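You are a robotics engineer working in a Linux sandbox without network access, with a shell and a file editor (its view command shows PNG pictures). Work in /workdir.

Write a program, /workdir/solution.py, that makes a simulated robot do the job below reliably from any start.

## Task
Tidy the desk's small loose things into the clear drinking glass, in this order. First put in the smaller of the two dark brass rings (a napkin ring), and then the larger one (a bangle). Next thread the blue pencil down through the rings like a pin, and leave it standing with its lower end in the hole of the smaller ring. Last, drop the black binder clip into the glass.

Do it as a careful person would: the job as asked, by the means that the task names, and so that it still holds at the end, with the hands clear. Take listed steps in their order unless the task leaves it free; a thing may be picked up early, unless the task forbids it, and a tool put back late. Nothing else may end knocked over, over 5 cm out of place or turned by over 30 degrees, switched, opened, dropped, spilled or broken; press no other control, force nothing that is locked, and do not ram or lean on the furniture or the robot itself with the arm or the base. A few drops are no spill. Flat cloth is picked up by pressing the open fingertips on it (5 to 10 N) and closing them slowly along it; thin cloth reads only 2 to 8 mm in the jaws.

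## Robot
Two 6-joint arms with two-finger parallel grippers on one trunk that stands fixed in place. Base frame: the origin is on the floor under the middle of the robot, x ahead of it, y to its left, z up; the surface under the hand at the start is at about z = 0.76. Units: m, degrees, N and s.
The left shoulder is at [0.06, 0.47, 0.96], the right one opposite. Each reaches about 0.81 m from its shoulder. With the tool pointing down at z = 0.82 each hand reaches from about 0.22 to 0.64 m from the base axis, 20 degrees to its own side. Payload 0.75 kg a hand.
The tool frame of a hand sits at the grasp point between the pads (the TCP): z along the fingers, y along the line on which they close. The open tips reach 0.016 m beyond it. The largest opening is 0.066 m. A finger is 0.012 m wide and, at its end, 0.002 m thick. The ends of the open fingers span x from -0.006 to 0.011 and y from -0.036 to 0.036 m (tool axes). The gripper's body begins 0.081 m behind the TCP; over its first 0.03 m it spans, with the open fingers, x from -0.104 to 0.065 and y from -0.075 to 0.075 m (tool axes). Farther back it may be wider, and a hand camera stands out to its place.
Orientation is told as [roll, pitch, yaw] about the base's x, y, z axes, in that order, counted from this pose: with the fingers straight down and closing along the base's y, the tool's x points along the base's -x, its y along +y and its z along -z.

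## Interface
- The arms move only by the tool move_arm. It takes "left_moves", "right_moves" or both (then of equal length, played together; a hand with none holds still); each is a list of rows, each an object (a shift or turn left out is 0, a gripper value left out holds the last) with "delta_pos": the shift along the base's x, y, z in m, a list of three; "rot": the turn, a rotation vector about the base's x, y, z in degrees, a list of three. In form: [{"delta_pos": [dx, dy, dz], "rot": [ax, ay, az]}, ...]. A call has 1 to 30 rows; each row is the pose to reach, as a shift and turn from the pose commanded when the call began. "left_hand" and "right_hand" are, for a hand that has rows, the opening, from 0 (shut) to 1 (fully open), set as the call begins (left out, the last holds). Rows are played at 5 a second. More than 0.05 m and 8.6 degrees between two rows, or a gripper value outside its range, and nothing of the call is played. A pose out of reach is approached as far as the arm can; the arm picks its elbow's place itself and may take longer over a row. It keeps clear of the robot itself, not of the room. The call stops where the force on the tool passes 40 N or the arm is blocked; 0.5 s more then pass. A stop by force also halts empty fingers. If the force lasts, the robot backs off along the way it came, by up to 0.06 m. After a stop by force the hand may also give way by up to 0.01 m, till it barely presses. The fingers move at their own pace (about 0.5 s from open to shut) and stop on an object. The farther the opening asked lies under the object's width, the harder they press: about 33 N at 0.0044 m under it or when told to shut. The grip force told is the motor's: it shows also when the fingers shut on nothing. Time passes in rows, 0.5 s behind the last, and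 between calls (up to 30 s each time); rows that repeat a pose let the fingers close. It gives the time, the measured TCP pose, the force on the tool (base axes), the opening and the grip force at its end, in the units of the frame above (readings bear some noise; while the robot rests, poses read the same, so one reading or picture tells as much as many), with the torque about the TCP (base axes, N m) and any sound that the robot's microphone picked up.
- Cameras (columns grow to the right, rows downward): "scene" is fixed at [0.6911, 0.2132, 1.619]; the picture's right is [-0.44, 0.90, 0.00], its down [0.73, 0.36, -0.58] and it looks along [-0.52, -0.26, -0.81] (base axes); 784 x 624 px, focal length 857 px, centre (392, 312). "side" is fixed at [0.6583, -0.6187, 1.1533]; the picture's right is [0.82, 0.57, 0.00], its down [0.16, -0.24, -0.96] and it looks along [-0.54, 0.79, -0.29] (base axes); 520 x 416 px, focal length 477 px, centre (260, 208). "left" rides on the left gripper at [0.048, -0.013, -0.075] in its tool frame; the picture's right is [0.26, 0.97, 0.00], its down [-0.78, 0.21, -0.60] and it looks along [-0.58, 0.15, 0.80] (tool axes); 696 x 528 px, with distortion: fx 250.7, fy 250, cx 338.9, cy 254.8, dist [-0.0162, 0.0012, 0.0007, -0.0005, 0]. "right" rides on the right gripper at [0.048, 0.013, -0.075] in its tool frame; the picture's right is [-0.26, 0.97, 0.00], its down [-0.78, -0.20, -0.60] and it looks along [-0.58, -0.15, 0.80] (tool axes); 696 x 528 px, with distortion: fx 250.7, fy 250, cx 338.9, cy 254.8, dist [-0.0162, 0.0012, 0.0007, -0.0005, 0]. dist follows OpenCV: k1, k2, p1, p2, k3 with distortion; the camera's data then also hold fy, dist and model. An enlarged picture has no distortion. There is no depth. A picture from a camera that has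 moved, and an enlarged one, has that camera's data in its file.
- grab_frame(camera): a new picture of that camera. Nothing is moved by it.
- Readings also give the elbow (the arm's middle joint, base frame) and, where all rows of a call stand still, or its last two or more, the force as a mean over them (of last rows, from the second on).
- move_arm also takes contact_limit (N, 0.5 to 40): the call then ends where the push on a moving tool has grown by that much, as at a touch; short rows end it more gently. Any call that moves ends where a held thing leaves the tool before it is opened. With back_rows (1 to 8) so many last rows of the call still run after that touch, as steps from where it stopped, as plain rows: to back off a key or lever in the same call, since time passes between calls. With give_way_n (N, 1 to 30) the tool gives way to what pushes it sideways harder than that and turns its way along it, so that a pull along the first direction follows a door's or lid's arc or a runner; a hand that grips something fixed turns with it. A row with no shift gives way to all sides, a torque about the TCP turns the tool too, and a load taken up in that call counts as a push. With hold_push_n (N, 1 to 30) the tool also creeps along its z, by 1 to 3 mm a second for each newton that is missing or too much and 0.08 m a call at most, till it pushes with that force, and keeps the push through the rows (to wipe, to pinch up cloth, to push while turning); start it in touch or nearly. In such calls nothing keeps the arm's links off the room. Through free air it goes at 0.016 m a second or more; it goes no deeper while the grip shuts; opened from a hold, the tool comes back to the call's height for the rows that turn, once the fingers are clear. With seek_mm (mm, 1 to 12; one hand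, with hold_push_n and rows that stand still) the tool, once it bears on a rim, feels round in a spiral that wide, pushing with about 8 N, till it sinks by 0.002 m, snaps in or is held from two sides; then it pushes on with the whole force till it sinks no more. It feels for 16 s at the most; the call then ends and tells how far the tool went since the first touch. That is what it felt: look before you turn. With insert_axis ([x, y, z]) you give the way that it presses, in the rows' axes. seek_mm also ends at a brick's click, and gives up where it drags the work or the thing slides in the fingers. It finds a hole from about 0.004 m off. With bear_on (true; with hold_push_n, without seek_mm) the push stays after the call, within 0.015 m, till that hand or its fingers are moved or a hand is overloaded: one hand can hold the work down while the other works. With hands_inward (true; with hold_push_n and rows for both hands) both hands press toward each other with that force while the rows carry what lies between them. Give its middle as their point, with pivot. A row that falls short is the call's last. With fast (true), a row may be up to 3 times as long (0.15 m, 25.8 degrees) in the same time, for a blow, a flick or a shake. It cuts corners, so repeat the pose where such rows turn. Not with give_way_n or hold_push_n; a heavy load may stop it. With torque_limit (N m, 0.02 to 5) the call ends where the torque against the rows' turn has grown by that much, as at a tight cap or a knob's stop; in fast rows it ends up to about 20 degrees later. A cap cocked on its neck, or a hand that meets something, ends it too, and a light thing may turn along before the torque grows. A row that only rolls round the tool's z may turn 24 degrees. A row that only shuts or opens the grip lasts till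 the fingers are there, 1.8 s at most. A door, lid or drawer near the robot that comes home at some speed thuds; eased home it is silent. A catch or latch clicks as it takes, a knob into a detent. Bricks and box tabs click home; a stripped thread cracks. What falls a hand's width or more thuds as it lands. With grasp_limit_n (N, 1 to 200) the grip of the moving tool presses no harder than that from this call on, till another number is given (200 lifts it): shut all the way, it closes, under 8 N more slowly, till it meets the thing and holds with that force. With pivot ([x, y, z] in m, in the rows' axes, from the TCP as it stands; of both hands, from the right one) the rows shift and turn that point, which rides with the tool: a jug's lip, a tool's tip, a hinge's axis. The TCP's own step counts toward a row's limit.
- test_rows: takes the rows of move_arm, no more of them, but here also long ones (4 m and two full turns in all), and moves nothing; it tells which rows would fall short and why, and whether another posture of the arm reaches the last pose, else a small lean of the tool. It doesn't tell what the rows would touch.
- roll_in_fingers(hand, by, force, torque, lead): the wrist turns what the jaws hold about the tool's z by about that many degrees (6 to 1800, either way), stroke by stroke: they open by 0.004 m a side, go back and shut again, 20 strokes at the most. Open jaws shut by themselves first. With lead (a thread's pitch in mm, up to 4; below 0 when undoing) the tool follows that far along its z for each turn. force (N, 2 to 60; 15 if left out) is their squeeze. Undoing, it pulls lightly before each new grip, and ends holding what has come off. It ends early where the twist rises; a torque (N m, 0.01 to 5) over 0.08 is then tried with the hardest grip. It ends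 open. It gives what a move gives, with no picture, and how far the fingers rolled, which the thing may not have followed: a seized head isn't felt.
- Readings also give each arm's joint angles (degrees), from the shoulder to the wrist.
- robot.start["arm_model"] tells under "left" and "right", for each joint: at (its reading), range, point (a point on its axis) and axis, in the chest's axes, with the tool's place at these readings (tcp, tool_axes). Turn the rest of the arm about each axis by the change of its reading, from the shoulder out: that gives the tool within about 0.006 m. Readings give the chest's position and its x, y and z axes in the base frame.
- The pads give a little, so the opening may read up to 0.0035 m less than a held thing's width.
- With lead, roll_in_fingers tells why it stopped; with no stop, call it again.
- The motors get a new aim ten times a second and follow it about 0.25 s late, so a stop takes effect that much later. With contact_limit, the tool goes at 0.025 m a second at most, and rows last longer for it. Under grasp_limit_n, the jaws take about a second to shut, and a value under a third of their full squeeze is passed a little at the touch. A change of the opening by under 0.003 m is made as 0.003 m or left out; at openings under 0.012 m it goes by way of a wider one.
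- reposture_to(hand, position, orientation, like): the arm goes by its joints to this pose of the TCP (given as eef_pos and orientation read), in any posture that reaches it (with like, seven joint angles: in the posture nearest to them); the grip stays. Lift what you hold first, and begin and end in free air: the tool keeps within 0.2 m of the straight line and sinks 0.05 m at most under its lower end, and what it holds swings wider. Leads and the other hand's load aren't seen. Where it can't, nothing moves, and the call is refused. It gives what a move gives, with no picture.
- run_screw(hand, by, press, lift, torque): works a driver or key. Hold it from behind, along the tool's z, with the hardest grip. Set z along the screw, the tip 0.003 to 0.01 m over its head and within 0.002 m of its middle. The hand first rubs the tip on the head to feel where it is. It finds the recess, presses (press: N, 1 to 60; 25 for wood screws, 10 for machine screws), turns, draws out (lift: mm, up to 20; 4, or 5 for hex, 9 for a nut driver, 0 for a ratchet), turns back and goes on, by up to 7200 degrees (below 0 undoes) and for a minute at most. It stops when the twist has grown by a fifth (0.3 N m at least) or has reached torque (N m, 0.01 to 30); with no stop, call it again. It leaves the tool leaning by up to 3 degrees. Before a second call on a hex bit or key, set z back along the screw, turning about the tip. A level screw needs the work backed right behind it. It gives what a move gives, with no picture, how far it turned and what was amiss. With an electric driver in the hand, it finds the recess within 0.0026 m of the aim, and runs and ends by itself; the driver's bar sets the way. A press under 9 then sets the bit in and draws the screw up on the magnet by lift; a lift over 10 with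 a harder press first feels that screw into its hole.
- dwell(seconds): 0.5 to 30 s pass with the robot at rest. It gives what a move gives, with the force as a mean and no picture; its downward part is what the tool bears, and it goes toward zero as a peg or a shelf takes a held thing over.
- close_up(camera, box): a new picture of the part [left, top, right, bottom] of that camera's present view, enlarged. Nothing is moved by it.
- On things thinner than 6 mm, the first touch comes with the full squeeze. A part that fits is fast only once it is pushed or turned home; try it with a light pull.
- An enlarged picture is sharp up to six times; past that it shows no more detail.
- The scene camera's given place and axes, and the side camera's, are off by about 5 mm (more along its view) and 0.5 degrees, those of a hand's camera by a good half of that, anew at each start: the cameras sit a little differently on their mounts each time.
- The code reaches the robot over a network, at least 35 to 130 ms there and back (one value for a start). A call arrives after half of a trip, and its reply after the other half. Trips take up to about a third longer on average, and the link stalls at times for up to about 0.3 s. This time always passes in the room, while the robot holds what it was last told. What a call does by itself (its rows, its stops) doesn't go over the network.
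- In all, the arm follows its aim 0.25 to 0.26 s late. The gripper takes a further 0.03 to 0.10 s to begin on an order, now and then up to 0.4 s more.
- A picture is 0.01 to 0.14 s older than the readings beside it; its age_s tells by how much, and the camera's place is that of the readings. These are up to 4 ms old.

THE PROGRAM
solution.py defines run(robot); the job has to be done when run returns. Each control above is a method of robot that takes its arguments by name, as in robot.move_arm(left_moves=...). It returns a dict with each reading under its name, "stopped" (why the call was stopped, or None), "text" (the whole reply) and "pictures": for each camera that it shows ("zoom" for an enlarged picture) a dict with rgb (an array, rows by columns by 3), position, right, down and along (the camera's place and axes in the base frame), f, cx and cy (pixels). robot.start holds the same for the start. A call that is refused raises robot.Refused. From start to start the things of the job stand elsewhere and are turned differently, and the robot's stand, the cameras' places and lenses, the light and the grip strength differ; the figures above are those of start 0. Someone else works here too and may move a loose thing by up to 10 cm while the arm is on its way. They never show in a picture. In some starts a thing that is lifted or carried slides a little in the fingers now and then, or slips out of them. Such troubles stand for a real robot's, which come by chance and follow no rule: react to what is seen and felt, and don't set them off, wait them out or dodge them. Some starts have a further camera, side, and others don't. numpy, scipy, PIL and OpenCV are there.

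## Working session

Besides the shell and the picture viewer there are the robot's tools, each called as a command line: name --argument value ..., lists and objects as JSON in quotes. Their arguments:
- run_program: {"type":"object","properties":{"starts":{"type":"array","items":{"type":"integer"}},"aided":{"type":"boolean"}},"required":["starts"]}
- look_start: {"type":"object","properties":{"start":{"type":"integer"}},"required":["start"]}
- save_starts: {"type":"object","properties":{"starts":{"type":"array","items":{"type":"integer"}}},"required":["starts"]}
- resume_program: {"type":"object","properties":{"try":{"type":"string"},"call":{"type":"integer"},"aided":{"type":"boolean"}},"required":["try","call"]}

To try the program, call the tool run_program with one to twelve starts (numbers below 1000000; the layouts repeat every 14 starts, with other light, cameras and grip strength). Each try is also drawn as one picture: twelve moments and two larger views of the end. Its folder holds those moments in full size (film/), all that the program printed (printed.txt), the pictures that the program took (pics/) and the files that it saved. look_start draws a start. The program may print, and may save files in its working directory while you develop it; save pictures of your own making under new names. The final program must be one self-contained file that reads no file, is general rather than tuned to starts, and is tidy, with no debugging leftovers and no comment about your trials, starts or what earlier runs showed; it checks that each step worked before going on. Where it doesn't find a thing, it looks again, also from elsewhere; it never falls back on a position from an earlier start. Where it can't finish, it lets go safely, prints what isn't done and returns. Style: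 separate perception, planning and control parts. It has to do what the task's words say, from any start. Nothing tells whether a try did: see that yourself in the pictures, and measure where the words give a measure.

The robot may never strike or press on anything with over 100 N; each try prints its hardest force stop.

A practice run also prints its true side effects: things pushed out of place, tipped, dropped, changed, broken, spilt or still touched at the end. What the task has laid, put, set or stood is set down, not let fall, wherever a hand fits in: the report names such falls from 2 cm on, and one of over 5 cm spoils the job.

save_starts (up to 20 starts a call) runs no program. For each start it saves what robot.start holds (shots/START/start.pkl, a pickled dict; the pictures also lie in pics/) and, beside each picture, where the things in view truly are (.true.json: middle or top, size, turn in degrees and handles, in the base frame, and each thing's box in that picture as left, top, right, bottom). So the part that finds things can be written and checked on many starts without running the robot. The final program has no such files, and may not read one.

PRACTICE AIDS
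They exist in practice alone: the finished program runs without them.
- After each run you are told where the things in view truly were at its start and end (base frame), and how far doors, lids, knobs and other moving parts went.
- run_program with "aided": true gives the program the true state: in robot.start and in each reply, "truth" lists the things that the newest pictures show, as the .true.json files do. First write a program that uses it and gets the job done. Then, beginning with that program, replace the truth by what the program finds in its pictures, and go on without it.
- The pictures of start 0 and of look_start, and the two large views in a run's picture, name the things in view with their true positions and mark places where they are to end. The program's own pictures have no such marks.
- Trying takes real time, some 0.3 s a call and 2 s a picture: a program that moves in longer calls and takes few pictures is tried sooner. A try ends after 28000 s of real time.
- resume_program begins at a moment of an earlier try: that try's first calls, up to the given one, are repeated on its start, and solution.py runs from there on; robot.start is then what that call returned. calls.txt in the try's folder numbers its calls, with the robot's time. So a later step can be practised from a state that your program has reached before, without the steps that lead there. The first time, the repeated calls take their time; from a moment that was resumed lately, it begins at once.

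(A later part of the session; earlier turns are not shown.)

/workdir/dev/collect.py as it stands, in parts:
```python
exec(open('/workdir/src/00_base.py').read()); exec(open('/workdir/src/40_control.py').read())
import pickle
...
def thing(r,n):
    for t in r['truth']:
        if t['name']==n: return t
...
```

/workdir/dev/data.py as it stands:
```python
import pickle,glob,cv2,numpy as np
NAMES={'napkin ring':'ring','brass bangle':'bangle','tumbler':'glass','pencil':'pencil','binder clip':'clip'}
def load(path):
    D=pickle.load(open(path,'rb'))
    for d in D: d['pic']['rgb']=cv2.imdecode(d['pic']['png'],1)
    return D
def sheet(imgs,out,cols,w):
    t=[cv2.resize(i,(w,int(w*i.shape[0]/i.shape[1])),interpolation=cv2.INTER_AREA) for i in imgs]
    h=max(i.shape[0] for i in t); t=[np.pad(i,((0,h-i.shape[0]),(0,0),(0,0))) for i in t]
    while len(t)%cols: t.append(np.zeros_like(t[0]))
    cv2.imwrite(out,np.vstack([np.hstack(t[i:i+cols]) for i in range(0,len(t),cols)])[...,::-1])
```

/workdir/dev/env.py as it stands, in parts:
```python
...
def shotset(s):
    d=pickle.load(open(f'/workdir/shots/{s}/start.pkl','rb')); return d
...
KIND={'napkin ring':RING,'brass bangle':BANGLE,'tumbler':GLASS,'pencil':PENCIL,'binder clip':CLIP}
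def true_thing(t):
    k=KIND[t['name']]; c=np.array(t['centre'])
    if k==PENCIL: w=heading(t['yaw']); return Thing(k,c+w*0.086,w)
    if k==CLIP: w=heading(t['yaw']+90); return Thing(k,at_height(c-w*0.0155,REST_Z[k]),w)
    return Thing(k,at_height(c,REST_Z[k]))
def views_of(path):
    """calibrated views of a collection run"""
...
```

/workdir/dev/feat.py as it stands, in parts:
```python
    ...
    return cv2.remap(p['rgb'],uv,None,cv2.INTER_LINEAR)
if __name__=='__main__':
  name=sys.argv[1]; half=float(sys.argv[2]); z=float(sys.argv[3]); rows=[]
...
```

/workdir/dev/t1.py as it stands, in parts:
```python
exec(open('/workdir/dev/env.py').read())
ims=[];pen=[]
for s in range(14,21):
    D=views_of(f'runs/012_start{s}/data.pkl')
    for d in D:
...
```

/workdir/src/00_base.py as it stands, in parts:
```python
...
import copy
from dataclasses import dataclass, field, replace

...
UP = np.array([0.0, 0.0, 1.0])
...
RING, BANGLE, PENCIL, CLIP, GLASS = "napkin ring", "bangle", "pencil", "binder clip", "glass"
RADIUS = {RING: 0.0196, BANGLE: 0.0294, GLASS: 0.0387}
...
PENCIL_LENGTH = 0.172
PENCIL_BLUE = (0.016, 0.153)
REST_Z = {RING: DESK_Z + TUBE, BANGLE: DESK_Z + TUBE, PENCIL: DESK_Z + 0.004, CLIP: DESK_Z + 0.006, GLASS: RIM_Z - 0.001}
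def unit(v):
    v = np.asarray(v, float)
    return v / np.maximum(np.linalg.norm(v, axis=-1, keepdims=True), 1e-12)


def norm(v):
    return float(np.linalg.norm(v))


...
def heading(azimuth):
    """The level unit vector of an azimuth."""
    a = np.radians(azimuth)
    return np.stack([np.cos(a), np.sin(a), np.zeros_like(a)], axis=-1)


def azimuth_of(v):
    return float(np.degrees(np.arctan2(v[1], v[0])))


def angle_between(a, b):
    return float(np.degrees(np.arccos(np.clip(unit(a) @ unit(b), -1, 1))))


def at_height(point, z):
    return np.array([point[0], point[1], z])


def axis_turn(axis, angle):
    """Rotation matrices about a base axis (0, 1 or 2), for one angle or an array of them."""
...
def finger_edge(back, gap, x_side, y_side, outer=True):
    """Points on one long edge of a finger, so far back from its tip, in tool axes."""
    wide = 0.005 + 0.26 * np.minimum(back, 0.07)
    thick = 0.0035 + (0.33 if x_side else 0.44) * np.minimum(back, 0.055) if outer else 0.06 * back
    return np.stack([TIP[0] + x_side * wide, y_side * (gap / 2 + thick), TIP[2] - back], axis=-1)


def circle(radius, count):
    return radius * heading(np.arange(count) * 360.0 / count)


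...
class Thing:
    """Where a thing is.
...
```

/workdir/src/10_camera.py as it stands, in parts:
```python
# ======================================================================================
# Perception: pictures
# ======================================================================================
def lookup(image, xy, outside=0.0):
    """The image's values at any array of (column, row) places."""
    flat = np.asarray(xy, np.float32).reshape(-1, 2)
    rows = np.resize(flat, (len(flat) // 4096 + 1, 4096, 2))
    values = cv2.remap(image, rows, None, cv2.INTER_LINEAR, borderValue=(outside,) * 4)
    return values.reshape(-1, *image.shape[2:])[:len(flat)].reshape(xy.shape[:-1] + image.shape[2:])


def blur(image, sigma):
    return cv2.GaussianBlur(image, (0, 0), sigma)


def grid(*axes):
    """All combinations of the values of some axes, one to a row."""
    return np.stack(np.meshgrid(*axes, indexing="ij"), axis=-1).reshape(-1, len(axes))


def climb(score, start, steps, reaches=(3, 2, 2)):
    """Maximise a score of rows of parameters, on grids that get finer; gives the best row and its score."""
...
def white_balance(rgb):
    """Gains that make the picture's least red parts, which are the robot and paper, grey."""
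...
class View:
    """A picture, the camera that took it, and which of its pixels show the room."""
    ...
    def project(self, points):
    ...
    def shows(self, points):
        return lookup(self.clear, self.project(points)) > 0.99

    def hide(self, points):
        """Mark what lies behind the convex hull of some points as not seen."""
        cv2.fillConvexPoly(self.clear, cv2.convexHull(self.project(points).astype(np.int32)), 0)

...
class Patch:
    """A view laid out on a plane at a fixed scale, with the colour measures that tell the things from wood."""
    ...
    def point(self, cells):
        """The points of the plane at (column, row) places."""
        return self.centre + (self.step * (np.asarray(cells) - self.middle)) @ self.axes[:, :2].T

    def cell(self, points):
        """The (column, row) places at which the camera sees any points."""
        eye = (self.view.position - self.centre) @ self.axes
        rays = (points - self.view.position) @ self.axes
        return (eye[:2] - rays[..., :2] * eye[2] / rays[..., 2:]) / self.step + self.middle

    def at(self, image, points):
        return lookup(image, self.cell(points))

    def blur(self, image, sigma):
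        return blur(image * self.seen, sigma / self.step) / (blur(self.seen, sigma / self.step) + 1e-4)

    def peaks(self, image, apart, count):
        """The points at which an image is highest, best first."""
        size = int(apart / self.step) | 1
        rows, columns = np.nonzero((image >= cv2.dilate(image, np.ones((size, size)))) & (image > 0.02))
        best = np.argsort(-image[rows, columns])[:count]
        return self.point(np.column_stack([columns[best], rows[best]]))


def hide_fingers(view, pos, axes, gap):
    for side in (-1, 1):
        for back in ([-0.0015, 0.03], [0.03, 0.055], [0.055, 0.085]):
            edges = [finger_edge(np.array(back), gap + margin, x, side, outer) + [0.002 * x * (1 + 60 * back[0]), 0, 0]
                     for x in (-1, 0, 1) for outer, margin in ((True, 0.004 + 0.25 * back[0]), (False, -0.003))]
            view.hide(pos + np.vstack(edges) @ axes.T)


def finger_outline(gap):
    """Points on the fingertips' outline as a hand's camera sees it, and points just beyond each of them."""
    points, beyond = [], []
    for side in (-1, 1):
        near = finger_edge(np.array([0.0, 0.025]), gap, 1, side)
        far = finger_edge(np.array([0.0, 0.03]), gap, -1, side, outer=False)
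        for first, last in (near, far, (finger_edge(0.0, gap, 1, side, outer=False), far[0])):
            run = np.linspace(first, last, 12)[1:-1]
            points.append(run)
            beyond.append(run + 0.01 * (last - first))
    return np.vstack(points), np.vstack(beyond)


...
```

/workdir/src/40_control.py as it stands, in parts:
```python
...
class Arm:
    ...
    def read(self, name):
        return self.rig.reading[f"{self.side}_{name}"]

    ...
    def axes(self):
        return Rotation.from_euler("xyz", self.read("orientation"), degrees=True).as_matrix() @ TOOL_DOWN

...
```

View /workdir/v/a.png

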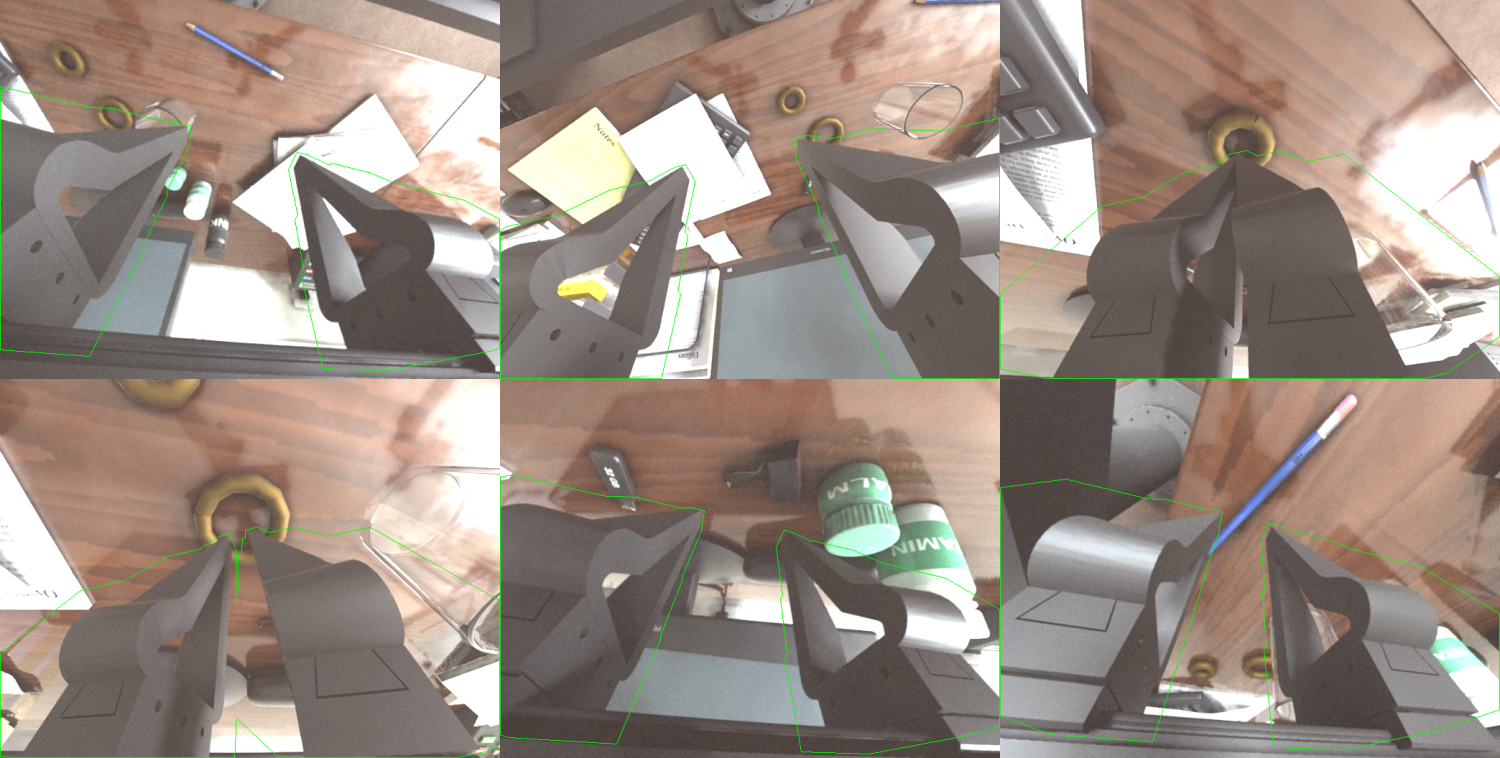

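View /workdir/v/b.png

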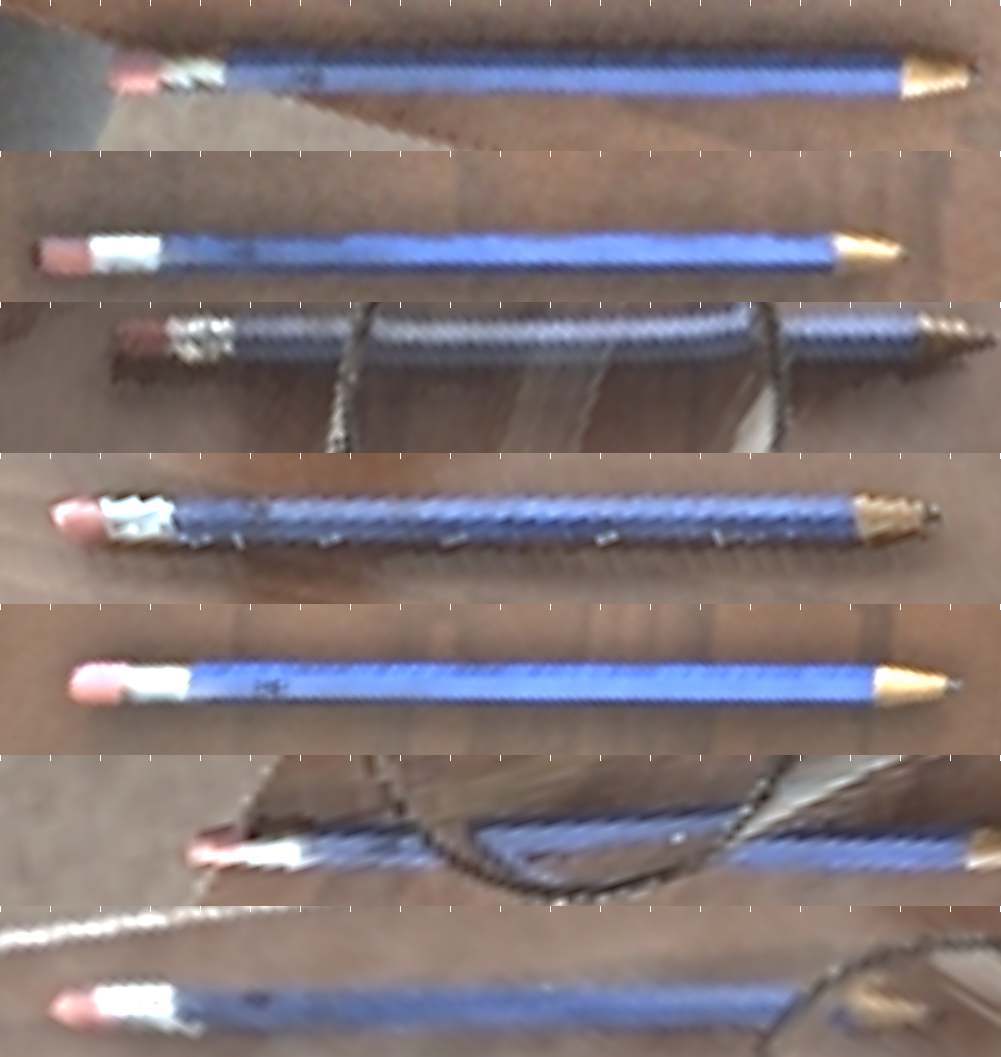

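```bash
cd /workdir; python3 - <<'E'
s=open('/workdir/src/10_camera.py').read()
a=s.index('def hide_fingers'); b=s.index('def finger_outline')
s=s[:a]+'''def hide_fingers(view, pos, axes, gap):
    """Mark the parts of a hand's picture that its own gripper fills."""
    for side in (-1, 1):
        for back in ([-0.0015, 0.03], [0.03, 0.047], [0.047, 0.085]):
            edges = [finger_edge(np.array(back), gap + wider, x, side, outer) + [0.001 * x, 0, 0]
                     for x in (-1, 0, 1) for outer, wider in ((True, 0.002), (False, -0.003))]
            view.hide(pos + np.vstack(edges) @ axes.T)
    view.clear[int(0.88 * len(view.clear)):] = 0


'''+s[b:]
open('/workdir/src/10_camera.py','w').write(s)
s=open('/workdir/src/00_base.py').read()
s=s.replace("PENCIL_BLUE = (0.016, 0.153)","PENCIL_BLUE = (0.016, 0.150)")
open('/workdir/src/00_base.py','w').write(s)
E
cat > src/20_things.py <<'E'


# ======================================================================================
# Perception: the things
# ======================================================================================


def soft(x, scale):
    """Squash values into -1 to 1, so that no one spot decides a match."""
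    return x / np.sqrt(x * x + scale * scale)


def share(values, seen, least=0.5):
    """The mean of the values that were seen; it shrinks where less than a share of them was."""
    return (values * seen).sum(-1) / np.maximum(seen.sum(-1), least * seen.shape[-1])


def across(patch, points, tangents, offsets):
    """Places in a patch at some distances to the side of a curve in space, as the camera sees it."""
    sideways = unit(np.cross(tangents, points - patch.view.position))
    cells = patch.cell(points)
    per_metre = (patch.cell(points + 0.002 * sideways) - cells) / 0.002
    return cells + np.reshape(offsets, (-1,) + (1,) * cells.ndim) * per_metre


def hoop(centres, frames, radius, count):
    """Points and tangents of circles."""
    spokes = circle(1.0, count)
    flipped = np.swapaxes(frames, -1, -2)
    return centres[:, None] + radius * spokes @ flipped, np.cross(UP, spokes) @ flipped


def line_strength(patch, images, cells):
    """How much the middle of three rows of places stands out as a thin line, light or dark, and greyer."""
    light, redness = (lookup(image, cells) for image in images)
    bright = np.minimum(light[1] - light[0], light[1] - light[2])
    dark = np.minimum(light[0] - light[1], light[2] - light[1])
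    grey = np.minimum(redness[0], redness[2]) - redness[1]
    strength = np.maximum(np.maximum(bright, dark), 0) + np.maximum(grey, 0)
    return strength / (strength + 0.08), lookup(patch.seen, cells).min(axis=0) > 0.99


def sight_frame(view, point):
    """Axes whose third runs along the line of sight to a point."""
    ray = unit(point - view.position)
    first = unit(np.cross(view.axes[:, 1], ray))
    return np.column_stack([first, np.cross(ray, first), ray])


def ring_match(patch, brass, kind, centres, frames=np.eye(3)):
    """How well brass rings at these places and in these planes fit a patch, up to 1."""
    cells = across(patch, *hoop(centres, frames, RADIUS[kind], 36), [-0.0078, -0.0035, 0.0035, 0.0078])
    values, seen = lookup(brass, cells), lookup(patch.seen, cells) > 0.99
    steps = soft(np.concatenate([values[1] - values[0], values[2] - values[3]], axis=-1), 0.15)
    return share(steps, np.concatenate([seen[0] & seen[1], seen[2] & seen[3]], axis=-1), 0.4)


def rim_match(patch, images, centres, frames=np.eye(3)):
    width = max(0.0028, 2.2 * patch.view.grain(patch.centre))
    cells = across(patch, *hoop(centres, frames, RADIUS[GLASS], 72), [-width, 0, width])
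    return share(*line_strength(patch, images, cells), 0.45)


def fit_round(view, kind, guess, reach=0.004, frame=np.eye(3)):
    """Refine a ring or the glass's rim; its size in the picture tells how far off it is."""
    grain = view.grain(guess)
    patch = Patch(view, guess, RADIUS[kind] + 0.03, np.clip(0.8 * grain, 0.0004, 0.001), frame)
    if kind == GLASS:
        match = partial(rim_match, patch, [patch.blur(image, 0.0006) for image in (patch.light, patch.redness)])
    else:
        match = partial(ring_match, patch, patch.blur(patch.brass, 0.001), kind)
    sight = sight_frame(view, guess)
    deep = 0.025 * norm(guess - view.position)

    def score(rows):
        return match(guess + rows @ sight.T, frame) - 0.002 * (rows[:, 2] / deep) ** 2

    wide = int(reach / 0.0012)
    best, value = climb(score, np.zeros(3), [0.0012, 0.0012, deep], ((wide, wide, 4), 2, 2))
    return Thing(kind, guess + sight @ best, frame[:, 2], value)


def kernel_grid(patch, half):
    steps = np.arange(-int(half / patch.step), int(half / patch.step) + 1) * patch.step
    return np.meshgrid(steps, steps)


def ring_spots(patch, kind):
    """How much each place of a patch looks like the middle of a brass ring."""
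    x, y = kernel_grid(patch, RADIUS[kind] + 0.016)
    off = np.hypot(x, y) - RADIUS[kind]
    brass = soft(patch.blur(patch.brass, 0.0012) - np.median(patch.brass[patch.seen > 0]) - 0.08, 0.1) / 2
    means = []
    for zone in (abs(off) < 0.004, (off < -0.008) & (off > -0.016), (off > 0.008) & (off < 0.014)):
        kernel = (zone / zone.sum()).astype(np.float32)
        cover = cv2.filter2D(patch.seen, -1, kernel, borderType=cv2.BORDER_CONSTANT)
        means.append(cv2.filter2D(brass * patch.seen, -1, kernel) / np.maximum(cover, 0.4))
    return means[0] - np.maximum(means[1], means[2])


def rim_spots(patch):
    """How much the edges round each place of a patch run along a circle as wide as the glass's rim."""
    tensor = 0
    for image in (patch.light, patch.redness):
        image = patch.blur(image, 0.001)
        xx, xy, yy = (cv2.Sobel(image, -1, *order) * (0.001 / patch.step) ** 2 for order in ((2, 0), (1, 1), (0, 2)))
        tensor = tensor + np.stack([xx * xx - yy * yy, 2 * xy * (xx + yy), xx * xx + yy * yy + 2 * xy * xy], axis=-1)
    tensor = tensor * cv2.erode(patch.seen, np.ones((7, 7)))[..., None]
    x, y = kernel_grid(patch, RADIUS[GLASS] + 0.006)
    band = np.exp(-0.5 * ((np.hypot(x, y) - RADIUS[GLASS]) / 0.0016) ** 2)
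    twice = 2 * np.arctan2(y, x)
    return sum(cv2.filter2D(tensor[..., i] / (tensor[..., 2] + 0.003), -1, band * wave(twice) / band.sum(),
                            borderType=cv2.BORDER_CONSTANT) for i, wave in enumerate((np.cos, np.sin)))


def clip_spots(patch):
    """How much each place of a patch looks like a small black thing on wood."""
    tone = patch.redness + 0.5 * patch.light
    contrast = patch.blur(tone, 0.022) - patch.blur(tone, 0.006)
    return contrast * patch.seen * (patch.blur(patch.redness, 0.022) > patch.blur(patch.redness, 0.006))


CLIP_BODY = np.array([[x, y, z] for y in (-0.016, 0.016)
                      for x, z in ((-0.0105, -0.006), (0.011, -0.006), (-0.006, 0.0095), (0.011, -0.002))])
CLIP_WIRE = np.array([[0.017, -0.005], [0.036, -0.0057], [0.040, -0.003], [0.040, 0.003], [0.036, 0.0057], [0.017, 0.005]])


def clip_outline(ray):
    """Points and tangents round the clip's body as seen along a ray, and along its handles; all in its own axes."""
    flat = CLIP_BODY[:, :2] - CLIP_BODY[:, 2:] * ray[:2] / ray[2]
    hull = cv2.convexHull(flat.astype(np.float32))[:, 0]
    curves = []
    for corners, count, height in ((np.vstack([hull, hull[:1]]), 40, 0.0), (CLIP_WIRE, 24, -0.002)):
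        run = np.r_[0, np.cumsum(np.linalg.norm(np.diff(corners, axis=0), axis=1))]
        marks = np.linspace(0, run[-1], count + 1)
        path = np.column_stack([np.interp(marks, run, corners[:, 0]), np.interp(marks, run, corners[:, 1]),
                                np.full(count + 1, height)])
        curves += [(path[1:] + path[:-1]) / 2, unit(np.diff(path, axis=0))]
    return curves


def fit_clip(view, guess):
    """Fit the outline of the clip's body and the wire of its handles about a place on the desk."""
    patch = Patch(view, guess, 0.065, np.clip(0.8 * view.grain(guess), 0.0004, 0.001))
    fine = [patch.blur(image, 0.0005) for image in (patch.light, patch.redness)]
    light, redness = (patch.blur(image, 0.0009) for image in (patch.light, patch.redness))
    width = max(0.002, 2 * view.grain(guess))

    def score(rows):
        scores = np.zeros(len(rows))
        for yaw in np.unique(rows[:, 2]):
            chosen, frame = rows[:, 2] == yaw, axis_turn(2, yaw)
            centres = (guess + rows[chosen] * [1, 1, 0])[:, None]
            body, body_way, wire, wire_way = (c @ frame.T for c in clip_outline((guess - view.position) @ frame))
            cells = across(patch, centres + body, body_way, [0.0018, -0.0018, -0.005])
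            bright, red = lookup(light, cells), lookup(redness, cells)
            rise = soft(red[1] - red[0] + 0.5 * np.clip(bright[1] - bright[0], -0.1, 0.15), 0.1)
            edge = share(rise, lookup(patch.seen, cells).min(axis=0) > 0.99, 0.7)
            line = share(*line_strength(patch, fine, across(patch, centres + wire, wire_way, [-width, 0, width])), 0.7)
            scores[chosen] = 0.6 * edge + 0.6 * line
        return scores

    rough = grid(np.arange(-4, 5) * 0.0017, np.arange(-4, 5) * 0.0017, np.arange(0, 360, 7.5))
    best, value = climb(score, rough[np.argmax(score(rough))], [0.0008, 0.0008, 3.0], (2, 2))
    return Thing(CLIP, guess + best * [1, 1, 0], heading(best[2]), value)


def blueness(patch):
    """How much bluer than grey, and than what lies round it, each place of a patch is."""
    redness = patch.blur(patch.redness, 0.001)
    size = int(0.016 / patch.step) | 1
    around = cv2.morphologyEx(redness, cv2.MORPH_CLOSE, np.ones((size, size)))
    return (np.minimum(around, 0) - redness) * patch.seen


def blue_line(patch, blue):
    """The straight line through the most blue of a patch, as a point and a direction."""
    rows, columns = np.nonzero(blue > max(0.12, 0.35 * blue.max()))
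    if len(rows) * patch.step ** 2 < 0.00008:
        return None
    cells = np.column_stack([columns, rows]).astype(float)
    normals = heading(np.arange(180.0))[:, :2]
    offsets = np.round(cells[::len(cells) // 1500 + 1] @ normals.T * patch.step / 0.002).astype(int)
    votes = np.stack([np.bincount(column - offsets.min(), minlength=np.ptp(offsets) + 1) for column in offsets.T])
    votes = ndimage.uniform_filter1d(votes.astype(float), 3, axis=1)
    angle, offset = np.unravel_index(np.argmax(votes), votes.shape)
    normal = normals[angle]
    middle = normal * (offset + offsets.min()) * 0.002 / patch.step
    for _ in range(3):
        near = cells[abs((cells - middle) @ normal) * patch.step < 0.006]
        middle = near.mean(axis=0)
        way, normal = np.linalg.svd(near - middle, full_matrices=False)[2]
    return patch.point(middle), patch.axes[:, :2] @ way


def pencil_match(patch, blue, tips, way):
    """How well pencils with these tips fit: a wooden point, the blue shaft, and nothing blue beyond."""
    first, last = PENCIL_BLUE
    total = 0
    zones = ((first - 0.009, first - 0.001, 0.5), (first + 0.001, first + 0.009, 1), (first + 0.01, last - 0.01, 2),
             (last - 0.009, last - 0.001, 1), (last + 0.001, last + 0.012, 0.5))
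    for index, (near, far, weight) in enumerate(zones):
        points = tips[:, None] - np.linspace(near, far, 40 if index == 2 else 8)[:, None] * way
        match = soft(patch.at(blue, points) - 0.1, 0.15) * (1 if 0 < index < 4 else -2)
        if index in (0, 4):
            wood = soft(patch.at(patch.brass + 0.5 * patch.redness, points) - 0.2, 0.15)
            match = match + wood * (1 if index == 0 else -1)
        total = total + weight * (match * (patch.at(patch.seen, points) > 0.99)).mean(axis=-1)
    return total / 6


def fit_pencil(patch):
    """The pencil that lies in the plane of a patch."""
    blue = blueness(patch)
    line = blue_line(patch, blue)
    if line is None:
        return []
    middle, way = line
    found = []
    for way in (way, -way):
        tips = middle + np.arange(0, PENCIL_LENGTH, 0.0005)[:, None] * way
        scores = pencil_match(patch, blue, tips, way)
        found.append(Thing(PENCIL, tips[np.argmax(scores)], way, float(scores.max())))
    return [max(found, key=lambda thing: thing.score)]


def find_things(view, kind, centre, half):
    """What in a view may be a thing of some kind, at rest on the desk within a box; best first."""
    centre = at_height(centre, REST_Z[kind])
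    patch = Patch(view, centre, np.add(half, 0.1 if kind == PENCIL else 0.045), 0.001)
    if patch.seen.sum() < 1000:
        return []
    if kind == PENCIL:
        return fit_pencil(patch)
    spots = rim_spots(patch) if kind == GLASS else clip_spots(patch) if kind == CLIP else ring_spots(patch, kind)
    guesses = [p for p in patch.peaks(spots, 0.03, 40) if np.all(abs(p - centre)[:2] < half)][:6 if kind == CLIP else 3]
    found = [fit_clip(view, guess) if kind == CLIP else fit_round(view, kind, guess) for guess in guesses]
    return sorted(found, key=lambda thing: -thing.score)
E
sed -i 's/^from dataclasses import dataclass, field, replace/from dataclasses import dataclass, field, replace\nfrom functools import partial/' src/00_base.py
cat > dev/t2.py <<'E'
exec(open('/workdir/dev/env.py').read())
kinds=[{'r':RING,'b':BANGLE,'g':GLASS,'p':PENCIL,'c':CLIP}[k] for k in sys.argv[1]]
DS={s:views_of(f'runs/012_start{s}/data.pkl') for s in range(14,21)}
for kind in kinds:
  print('=====',kind); t0=time.time()
  for s,D in DS.items():
    out=[]
    for d in D:
        if d['tag'] in('start','tips') or d['tag'].startswith('zoom') or d['cam']=='side' or (d['cam']=='scene' and d['tag']!='park'): continue
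        close=d['tag'].split()[0] in('high','low')
        if close and KIND[d['tag'].split(' ',1)[1]]!=kind: continue
        T=d['true'].get(kind)
        F=find_things(d['view'],kind,[0.42,0.03],(0.23,0.33)) if not close or T is None else find_things(d['view'],kind,T.point,(0.1,0.1))
        good=[f for f in F if T and norm(f.point-T.point)<0.045]; bad=[f for f in F if not any(f is g for g in good)]
        vis=T is not None and d['view'].shows(T.point if kind!=PENCIL else T.point-0.08*T.way)
        x=f"{d['tag'][0]}{d['cam'][0]}:"
        if good: x+=f"{good[0].score:.2f}"+(f"/{angle_between(good[0].way,T.way):.0f}d" if kind in(CLIP,PENCIL) else '')+f"/{norm(good[0].point-T.point)*1000:.0f}"
        else: x+='MISS' if vis else '-'
        if bad: x+=f"({bad[0].score:.2f})"
        out.append(x.replace('0.','.'))
    print(s,' '.join(out))
  print(time.time()-t0)
E
python3 dev/t2.py rbgpc
```

```text
===== napkin ring
14 nl:.26/18(.57) nr:-(.24) fl:-(.43) fr:-(.23) ps:.68/12(.26) hr:.71/11(.22) lr:.71/9(.26)
15 nl:.49/32(.44) nr:.67/6(.28) fl:-(.40) fr:-(.33) ps:.64/10(.26) hr:.70/4 lr:.69/1
16 nl:.13/12(.64) nr:.70/7(.22) fl:-(.34) fr:-(.23) ps:.57/21(.30) hl:.73/11 ll:.72/5
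17 nl:.75/20(.32) nr:.70/18(.37) fl:-(.40) fr:-(.31) ps:.72/6(.31) hr:.75/10 lr:.76/4
18 nl:.71/28(.32) nr:.72/9(.24) fl:-(.43) fr:-(.28) ps:.78/6(.29) hr:.76/4 lr:.78/3
19 nl:.78/14(.37) nr:.69/14(.27) fl:-(.08) fr:.72/11(.24) ps:.65/18(.22) hr:.78/10(.31)
20 nl:-(.69) nr:.68/14(.35) fl:-(.40) fr:-(.27) ps:.62/5(.25) hr:.74/9 lr:.76/6
7.025327920913696
===== bangle
14 nl:.75/19(.19) nr:.69/16(.19) fl:-(.39) fr:-(.26) ps:.71/12(.12) hr:.72/10(.17) lr:.75/8(.10)
15 nl:-(.34) nr:.61/15(.47) fl:.69/11(.40) fr:.67/7(.24) ps:.72/8(.16) hl:.77/4(.17) ll:.76/4(.28)
16 nl:-(.43) nr:.70/10(.34) fl:-(.37) fr:-(.25) ps:.61/11(.17) hr:.73/7(.22) lr:.72/5(.11)
17 nl:.73/22(.31) nr:.67/13(.15) fl:.73/10(.37) fr:.71/20(.20) ps:.73/3(.23) hr:.77/8(.39) lr:.77/3(.21)
18 nl:.69/28(.33) nr:.71/9(.16) fl:-(.42) fr:-(.28) ps:.69/6(.34) hr:.79/6(.23) lr:.79/3(.21)
19 nl:.75/15(.37) nr:.67/15(.28) fl:-(.06) fr:.72/11(.27) ps:.71/17(.11) hr:.77/8(.19) lr:.77/6(.16)
20 nl:.29/41(.43) nr:.71/4(.18) fl:.69/38(.40) fr:.74/10(.30) ps:.67/6(.17) hr:.78/6(.25) lr:.77/4(.13)
7.276451826095581
===== glass
14 nl:.59/19(.18) nr:.62/28(.14) fl:-(.25) fr:-(.16) ps:.65/8(.23) hl:.67/11(.17) ll:.79/8(.22)
15 nl:.59/15(.25) nr:.73/6(.18) fl:-(.27) fr:-(.30) ps:.57/11(.22) hl:.66/7(.31) ll:.71/5(.22)
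16 nl:.65/17(.21) nr:.68/17(.20) fl:.50/18(.13) fr:-(.27) ps:.66/10(.21) hl:.65/12(.18) ll:.75/6(.38)
17 nl:-(.29) nr:.65/12(.22) fl:.49/5(.27) fr:-(.32) ps:.73/4(.26) hl:.61/9(.31) ll:.71/7(.18)
18 nl:.56/21(.16) nr:.53/40(.15) fl:-(.21) fr:-(.28) ps:.58/10(.24) hl:.60/15(.20) ll:.74/7(.17)
19 nl:.72/11(.20) nr:.40/12(.35) fl:.58/16(.23) fr:.82/9(.25) ps:.66/17(.27) hl:.64/6(.28) ll:.67/4(.36)
20 nl:.55/20(.21) nr:.82/13(.29) fl:-(.29) fr:-(.26) ps:.67/6(.19) hl:.65/14(.25) ll:.69/11(.19)
6.288547039031982
===== pencil
14 nl:.83/1d/19 nr:- fl:- fr:- ps:.95/1d/10 hl:.93/0d/14 ll:.81/0d/6
15 nl:.87/3d/8 nr:.27/0d/6 fl:.42/3d/7 fr:- ps:.83/0d/6 hl:.83/4d/4 ll:.61/4d/3
16 nl:.61/2d/26 nr:.64/4d/16 fl:.42/0d/24 fr:-(.00) ps:.60/1d/16 hl:.91/3d/17
17 nl:.91/4d/2 nr:.49/1d/29 fl:-(-.01) fr:- ps:.79/0d/3 hl:.57/4d/8 ll:.56/4d/9
18 nl:.90/1d/35 nr:.38/3d/22 fl:- fr:- ps:.88/0d/5 hl:.94/4d/18
19 nl:.58/0d/14 nr:.69/1d/22 fl:.50/0d/10 fr:.43/2d/12 ps:.76/1d/24 hl:.84/0d/2 ll:.85/1d/4
20 nl:.89/2d/24 nr:- fl:-(.18) fr:- ps:.70/1d/11 hl:.53/0d/11 ll:.47/0d/7
3.846745491027832
===== binder clip
14 nl:-(.44) nr:-(.53) fl:.80/1d/16(.57) fr:.64/7d/12(.53) ps:.91/2d/9(.46) hr:.91/5d/11(.47) lr:.95/6d/7(.48)
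15 nl:.75/1d/26(.45) nr:.74/2d/6(.58) fl:.48/175d/20(.58) fr:.79/1d/6(.48) ps:.83/1d/9(.50) hr:.78/0d/4(.36) lr:.64/4d/3(.38)
16 nl:-(.52) nr:.45/2d/19(.61) fl:.69/0d/30(.41) fr:.78/1d/8(.61) ps:.83/0d/11(.60) hr:.78/0d/4(.50) lr:.50/6d/6(.35)
17 nl:-(.47) nr:-(.52) fl:.53/3d/13(.55) fr:.51/1d/21(.47) ps:MISS(.51) hl:.71/1d/2(.32) ll:.62/1d/3(.45)
18 nl:.50/6d/30(.46) nr:-(.63) fl:.76/0d/32(.59) fr:.90/5d/13(.47) ps:.81/3d/4(.60) hr:.96/4d/3(.55) lr:.85/8d/36(.59)
19 nl:-(.54) nr:-(.67) fl:.72/6d/13(.67) fr:.60/10d/8(.58) ps:.72/9d/20(.59) hr:.78/3d/8(.33) lr:.80/5d/10(.35)
20 nl:MISS(.45) nr:.86/7d/12(.58) fl:.91/1d/27(.53) fr:.32/111d/20(.50) ps:.83/1d/4(.54) hl:.76/1d/11(.36)
27.634827852249146
```

```bash
cd /workdir; cat > dev/t3.py <<'E'
exec(open('/workdir/dev/env.py').read())
def crop(v,t,txt,half=0.05):
    p=Patch(v,t.point,half,half/80); cells=np.stack(np.meshgrid(*[np.arange(2 * n + 1) for n in p.middle]), axis=-1)
    im=np.clip(lookup(v.rgb,v.project(p.point(cells)))*1.6*(0.6+0.4*p.seen[...,None]),0,255).astype(np.uint8)
    if t.kind==CLIP:
        fr=axis_turn(2,azimuth_of(t.way)); b,_,w,_=clip_outline((t.point-v.position)@fr); P=t.point+np.vstack([b,w])@fr.T
    elif t.kind==PENCIL: P=t.point-np.linspace(0,0.05,10)[:,None]*t.way
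    else: P=t.point+circle(RADIUS[t.kind],24)
    for c in p.cell(P): cv2.circle(im,(int(c[0]),int(c[1])),0,(0,255,0),-1)
    cv2.putText(im,txt,(2,12),0,0.42,(255,255,0)); return im
if __name__=='__main__':
  ims=[]
  for s in range(14,21):
    for d in views_of(f'runs/012_start{s}/data.pkl'):
        if d['tag'] not in('near','far','park') or d['cam']=='side' or (d['cam']=='scene' and d['tag']!='park'): continue
        for kind,thr in ((RING,0.45),(CLIP,0.55)):
            T=d['true'].get(kind); F=find_things(d['view'],kind,[0.42,0.03],(0.23,0.33))
            for f in F:
                ok=T and norm(f.point-T.point)<0.045
                if (not ok and f.score>thr) or (ok and kind==CLIP and f.score<0.65): ims.append(crop(d['view'],f,f"{s}{d['tag'][0]}{d['cam'][0]} {f.score:.2f} {'OK' if ok else 'bad'}"))
  sheet(ims[:50],'v/a.png',10,161)
E
python3 dev/t3.py
```

```text
(no output)
```

View /workdir/v/a.png

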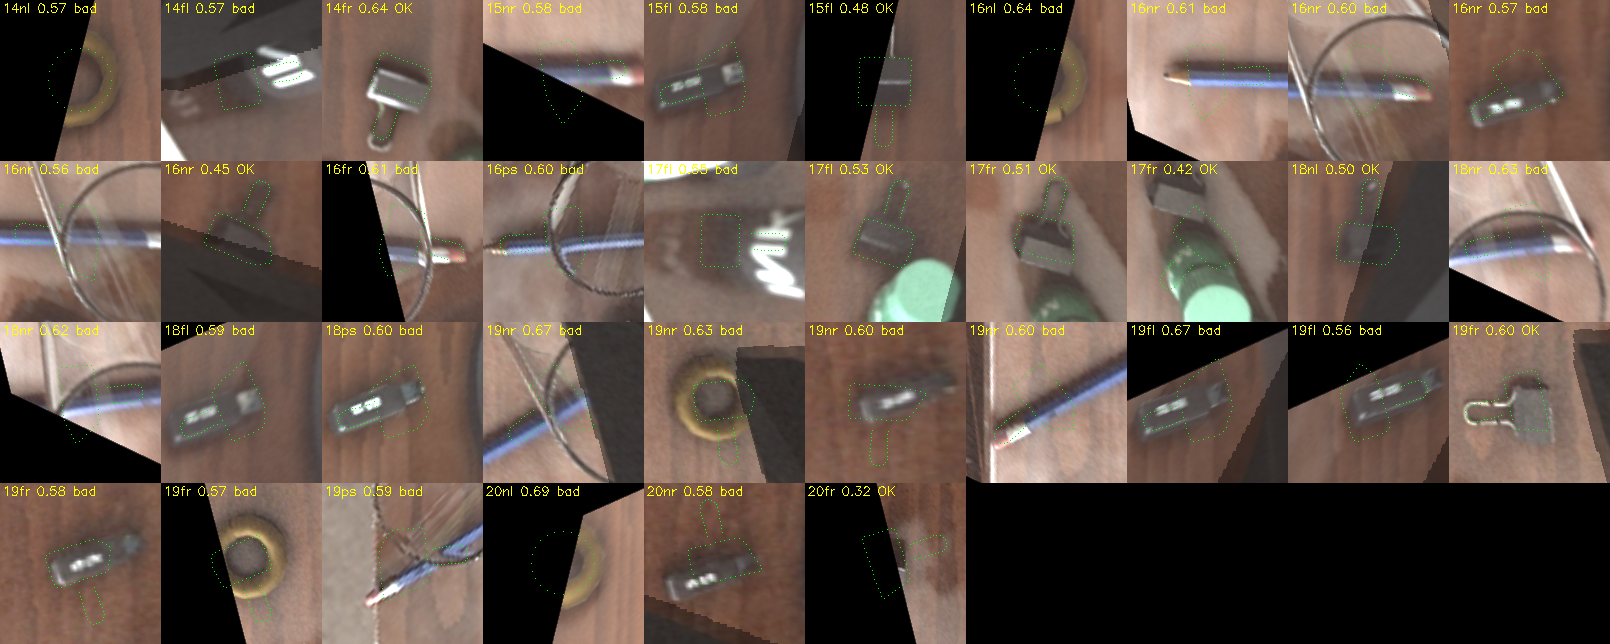

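```bash
cd /workdir; python3 - <<'E'
s=open('/workdir/src/20_things.py').read()
a=s.index('def clip_spots'); b=s.index('CLIP_BODY =')
s=s[:a]+'''def blackness(patch):
    """How much each place of a patch is without colour and no lighter than the wood."""
    seen = patch.seen > 0
    wood = seen & (patch.redness >= np.percentile(patch.redness[seen], 60))
    redness, brass, light = (patch.blur(image, 0.001) for image in (patch.redness, patch.brass, patch.light))
    colour = np.hypot(redness / max(0.5 * np.median(redness[wood]), 0.12), brass / 0.15)
    return patch.seen / (1 + colour ** 4) * (0.5 - 0.5 * soft(light - np.median(light[wood]) - 0.25, 0.08))


def clip_spots(patch):
    """How much each place of a patch looks like a small black thing."""
    black = blackness(patch)
    return (patch.blur(black, 0.006) - patch.blur(black, 0.02)) * patch.seen


'''+s[b:]
s=s.replace('''    width = max(0.002, 2 * view.grain(guess))
''','''    black = blackness(patch)
    width = max(0.002, 2 * view.grain(guess))
''')
a=s.index('            cells = across(patch, centres + body'); b=s.index('        return scores\n')
s=s[:a]+'''            cells = across(patch, centres + body, body_way, [0.0018, -0.0018, 0.004, -0.005])
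            bright, red, dark = (lookup(image, cells) for image in (light, redness, black))
            seen = lookup(patch.seen, cells).min(axis=0) > 0.99
            edge = share(soft(red[1] - red[0] + 0.5 * np.clip(bright[1] - bright[0], -0.1, 0.15), 0.1), seen, 0.8)
            solid = share(dark[2] - dark[3], seen, 0.8)
            line = share(*line_strength(patch, fine, across(patch, centres + wire, wire_way, [-width, 0, width])), 0.7)
            scores[chosen] = np.cbrt(np.maximum(edge, 0) * np.maximum(solid, 0) * line)
'''+s[b:]
s=s.replace('''    return share(steps, np.concatenate([seen[0] & seen[1], seen[2] & seen[3]], axis=-1), 0.4)''','''    return share(steps, np.concatenate([seen[0] & seen[1], seen[2] & seen[3]], axis=-1), least)''')
s=s.replace("def ring_match(patch, brass, kind, centres, frames=np.eye(3)):","def ring_match(patch, brass, kind, least, centres, frames=np.eye(3)):")
s=s.replace("def rim_match(patch, images, centres, frames=np.eye(3)):","def rim_match(patch, images, least, centres, frames=np.eye(3)):")
s=s.replace("return share(*line_strength(patch, images, cells), 0.45)","return share(*line_strength(patch, images, cells), least)")
s=s.replace("def fit_round(view, kind, guess, reach=0.004, frame=np.eye(3)):","def fit_round(view, kind, guess, least=0.75, reach=0.004, frame=np.eye(3)):")
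s=s.replace("for image in (patch.light, patch.redness)])\n    else:","for image in (patch.light, patch.redness)], least)\n    else:")
s=s.replace("patch.blur(patch.brass, 0.001), kind)","patch.blur(patch.brass, 0.001), kind, least)")
s=s.replace("def find_things(view, kind, centre, half):","def find_things(view, kind, centre, half, least=0.75):")
s=s.replace("fit_round(view, kind, guess) for","fit_round(view, kind, guess, least) for")
open('/workdir/src/20_things.py','w').write(s)
E
sed -i 's/T.point,(0.1,0.1))/T.point,(0.1,0.1),0.5)/' dev/t2.py
python3 dev/t2.py rc
cat > dev/t4.py <<'E'
exec(open('/workdir/dev/env.py').read())
import json
kinds=[{'r':RING,'b':BANGLE,'g':GLASS,'p':PENCIL,'c':CLIP}[k] for k in sys.argv[1]]
for kind in kinds:
  out=[]
  for s in range(20):
    d=shotset(s); p=d['pictures']['scene']; v=View(p,white_balance(p['rgb']))
    T=[true_thing(t) for t in json.load(open(glob.glob(f'shots/{s}/pics/*scene*.true.json')[0]))['things'] if KIND.get(t['name'])==kind and 'box' in t]; T=T[0] if T else None
    F=find_things(v,kind,[0.42,0.03],(0.23,0.33))
    good=[f for f in F if T and norm(f.point-T.point)<0.045]; bad=[f for f in F if not any(f is g for g in good)]
    x=f"{s}:"
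    if good: x+=f"{good[0].score:.2f}"+(f"/{angle_between(good[0].way,T.way):.0f}d" if kind in(CLIP,PENCIL) else '')+f"/{norm((good[0].point-T.point))*1000:.0f}"
    else: x+='MISS' if T else '-'
    if bad: x+=f"({bad[0].score:.2f})"
    out.append(x.replace('0.','.'))
  print(kind,' '.join(out))
E
python3 dev/t4.py rbgpc
```

```text
===== napkin ring
14 nl:.14/18(.41) nr:-(.24) fl:-(.25) fr:-(.23) ps:.68/12(.26) hr:.71/11(.22) lr:.71/9(.26)
15 nl:.24/19(.26) nr:.48/14(.28) fl:-(.40) fr:-(.20) ps:.64/10(.26) hr:.70/4 lr:.69/1
16 nl:.33/26 nr:.69/12(.22) fl:-(.34) fr:-(.23) ps:.57/21(.30) hl:.73/11 ll:.72/5
17 nl:.75/20(.32) nr:.70/18(.35) fl:-(.40) fr:-(.23) ps:.72/6(.31) hr:.75/10 lr:.76/4
18 nl:.71/28(.27) nr:.72/9(.24) fl:-(.43) fr:-(.28) ps:.78/6(.29) hr:.76/4 lr:.78/3
19 nl:.78/14(.22) nr:.69/14(.27) fl:-(.05) fr:.72/13(.24) ps:.65/18(.22) hr:.78/10(.26)
20 nl:-(.36) nr:.68/14(.35) fl:-(.40) fr:-(.27) ps:.62/5(.25) hr:.74/9 lr:.76/6
7.303646564483643
===== binder clip
14 nl:-(.29) nr:-(.40) fl:.68/1d/16(.38) fr:.61/10d/18(.35) ps:.77/2d/8(.39) hr:.72/6d/11(.35) lr:.77/7d/7(.36)
15 nl:.62/1d/26(.27) nr:.50/4d/5(.33) fl:.36/176d/20(.37) fr:.61/1d/6(.38) ps:.71/2d/9(.46) hr:.61/1d/4(.20) lr:.53/7d/2(.21)
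16 nl:-(.39) nr:.30/14d/21(.42) fl:.57/1d/32(.22) fr:.60/0d/9(.39) ps:.64/0d/11(.38) hr:.62/0d/5(.38) lr:.34/0d/1(.20)
17 nl:-(.42) nr:-(.34) fl:.46/5d/9(.42) fr:.47/3d/15(.36) ps:.60/1d/4(.40) hl:.55/1d/3(.23) ll:.50/1d/3(.25)
18 nl:.37/6d/30(.40) nr:-(.40) fl:.65/1d/31(.36) fr:.69/3d/14(.35) ps:.69/4d/4(.44) hr:.74/5d/4(.42) lr:.68/8d/36(.47)
19 nl:-(.31) nr:-(.45) fl:.66/3d/16(.42) fr:.67/6d/15(.43) ps:.61/3d/15(.36) hr:.64/0d/9(.10) lr:.67/4d/9(.14)
20 nl:MISS(.30) nr:.58/6d/10(.42) fl:.76/1d/27(.40) fr:-(.43) ps:.59/4d/5(.36) hl:.66/1d/11(.34)
27.75807476043701
napkin ring 0:.70/9(.26) 1:.57/8(.29) 2:.70/8(.44) 3:.76/12(.33) 4:.80/5(.26) 5:.48/33(.25) 6:.63/13(.25) 7:.61/16(.21) 8:.72/18(.27) 9:.75/10(.35) 10:.75/10(.43) 11:.69/8(.30) 12:.70/14(.29) 13:.68/5(.23) 14:.67/15(.26) 15:.61/16(.26) 16:.58/14(.26) 17:.72/4(.33) 18:.79/7(.29) 19:.64/20(.24)
bangle 0:.74/3(.13) 1:.67/8(.17) 2:.68/4(.32) 3:.78/9(.17) 4:.82/5(.10) 5:.70/23(.15) 6:.72/9(.12) 7:.64/16(.12) 8:.78/14(.13) 9:.72/8(.25) 10:.75/12(.38) 11:.76/13(.29) 12:.73/6(.19) 13:.70/5(.11) 14:.71/12(.15) 15:.73/8(.15) 16:.60/11(.19) 17:.72/3(.22) 18:.69/6(.18) 19:.70/17(.12)
glass 0:.59/6(.23) 1:.76/3(.25) 2:.58/10(.27) 3:.49/15(.24) 4:.68/5(.24) 5:.52/24(.30) 6:.63/6(.26) 7:.75/15(.27) 8:.63/14(.22) 9:.52/5(.20) 10:.58/12(.28) 11:.64/37(.30) 12:.70/5(.21) 13:.74/8(.24) 14:.65/8(.23) 15:.57/11(.27) 16:.70/10(.28) 17:.72/2(.26) 18:.58/10(.23) 19:.71/17(.26)
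pencil 0:.94/1d/6 1:.72/0d/7 2:.91/0d/2 3:.93/0d/3 4:.89/1d/6 5:.83/1d/24 6:.83/0d/5 7:.59/0d/23 8:.98/1d/6 9:.86/1d/10 10:.87/1d/11 11:.85/0d/9 12:.77/1d/9 13:.83/0d/10 14:.95/1d/10 15:.83/0d/6 16:.59/1d/16 17:.78/0d/3 18:.58/0d/6 19:.78/1d/24
binder clip 0:.72/5d/3(.46) 1:.57/3d/5(.39) 2:.76/1d/7(.39) 3:.54/5d/9(.37) 4:.77/3d/6(.39) 5:.74/3d/22(.40) 6:.74/2d/8(.40) 7:.57/8d/21(.33) 8:.75/2d/10(.38) 9:.78/3d/6(.40) 10:.71/6d/7(.52) 11:.58/1d/4(.44) 12:.68/4d/9(.36) 13:.76/1d/5(.46) 14:.74/2d/8(.41) 15:.74/1d/9(.41) 16:.65/0d/13(.39) 17:.59/1d/4(.38) 18:.69/3d/3(.45) 19:.68/2d/16(.36)
```

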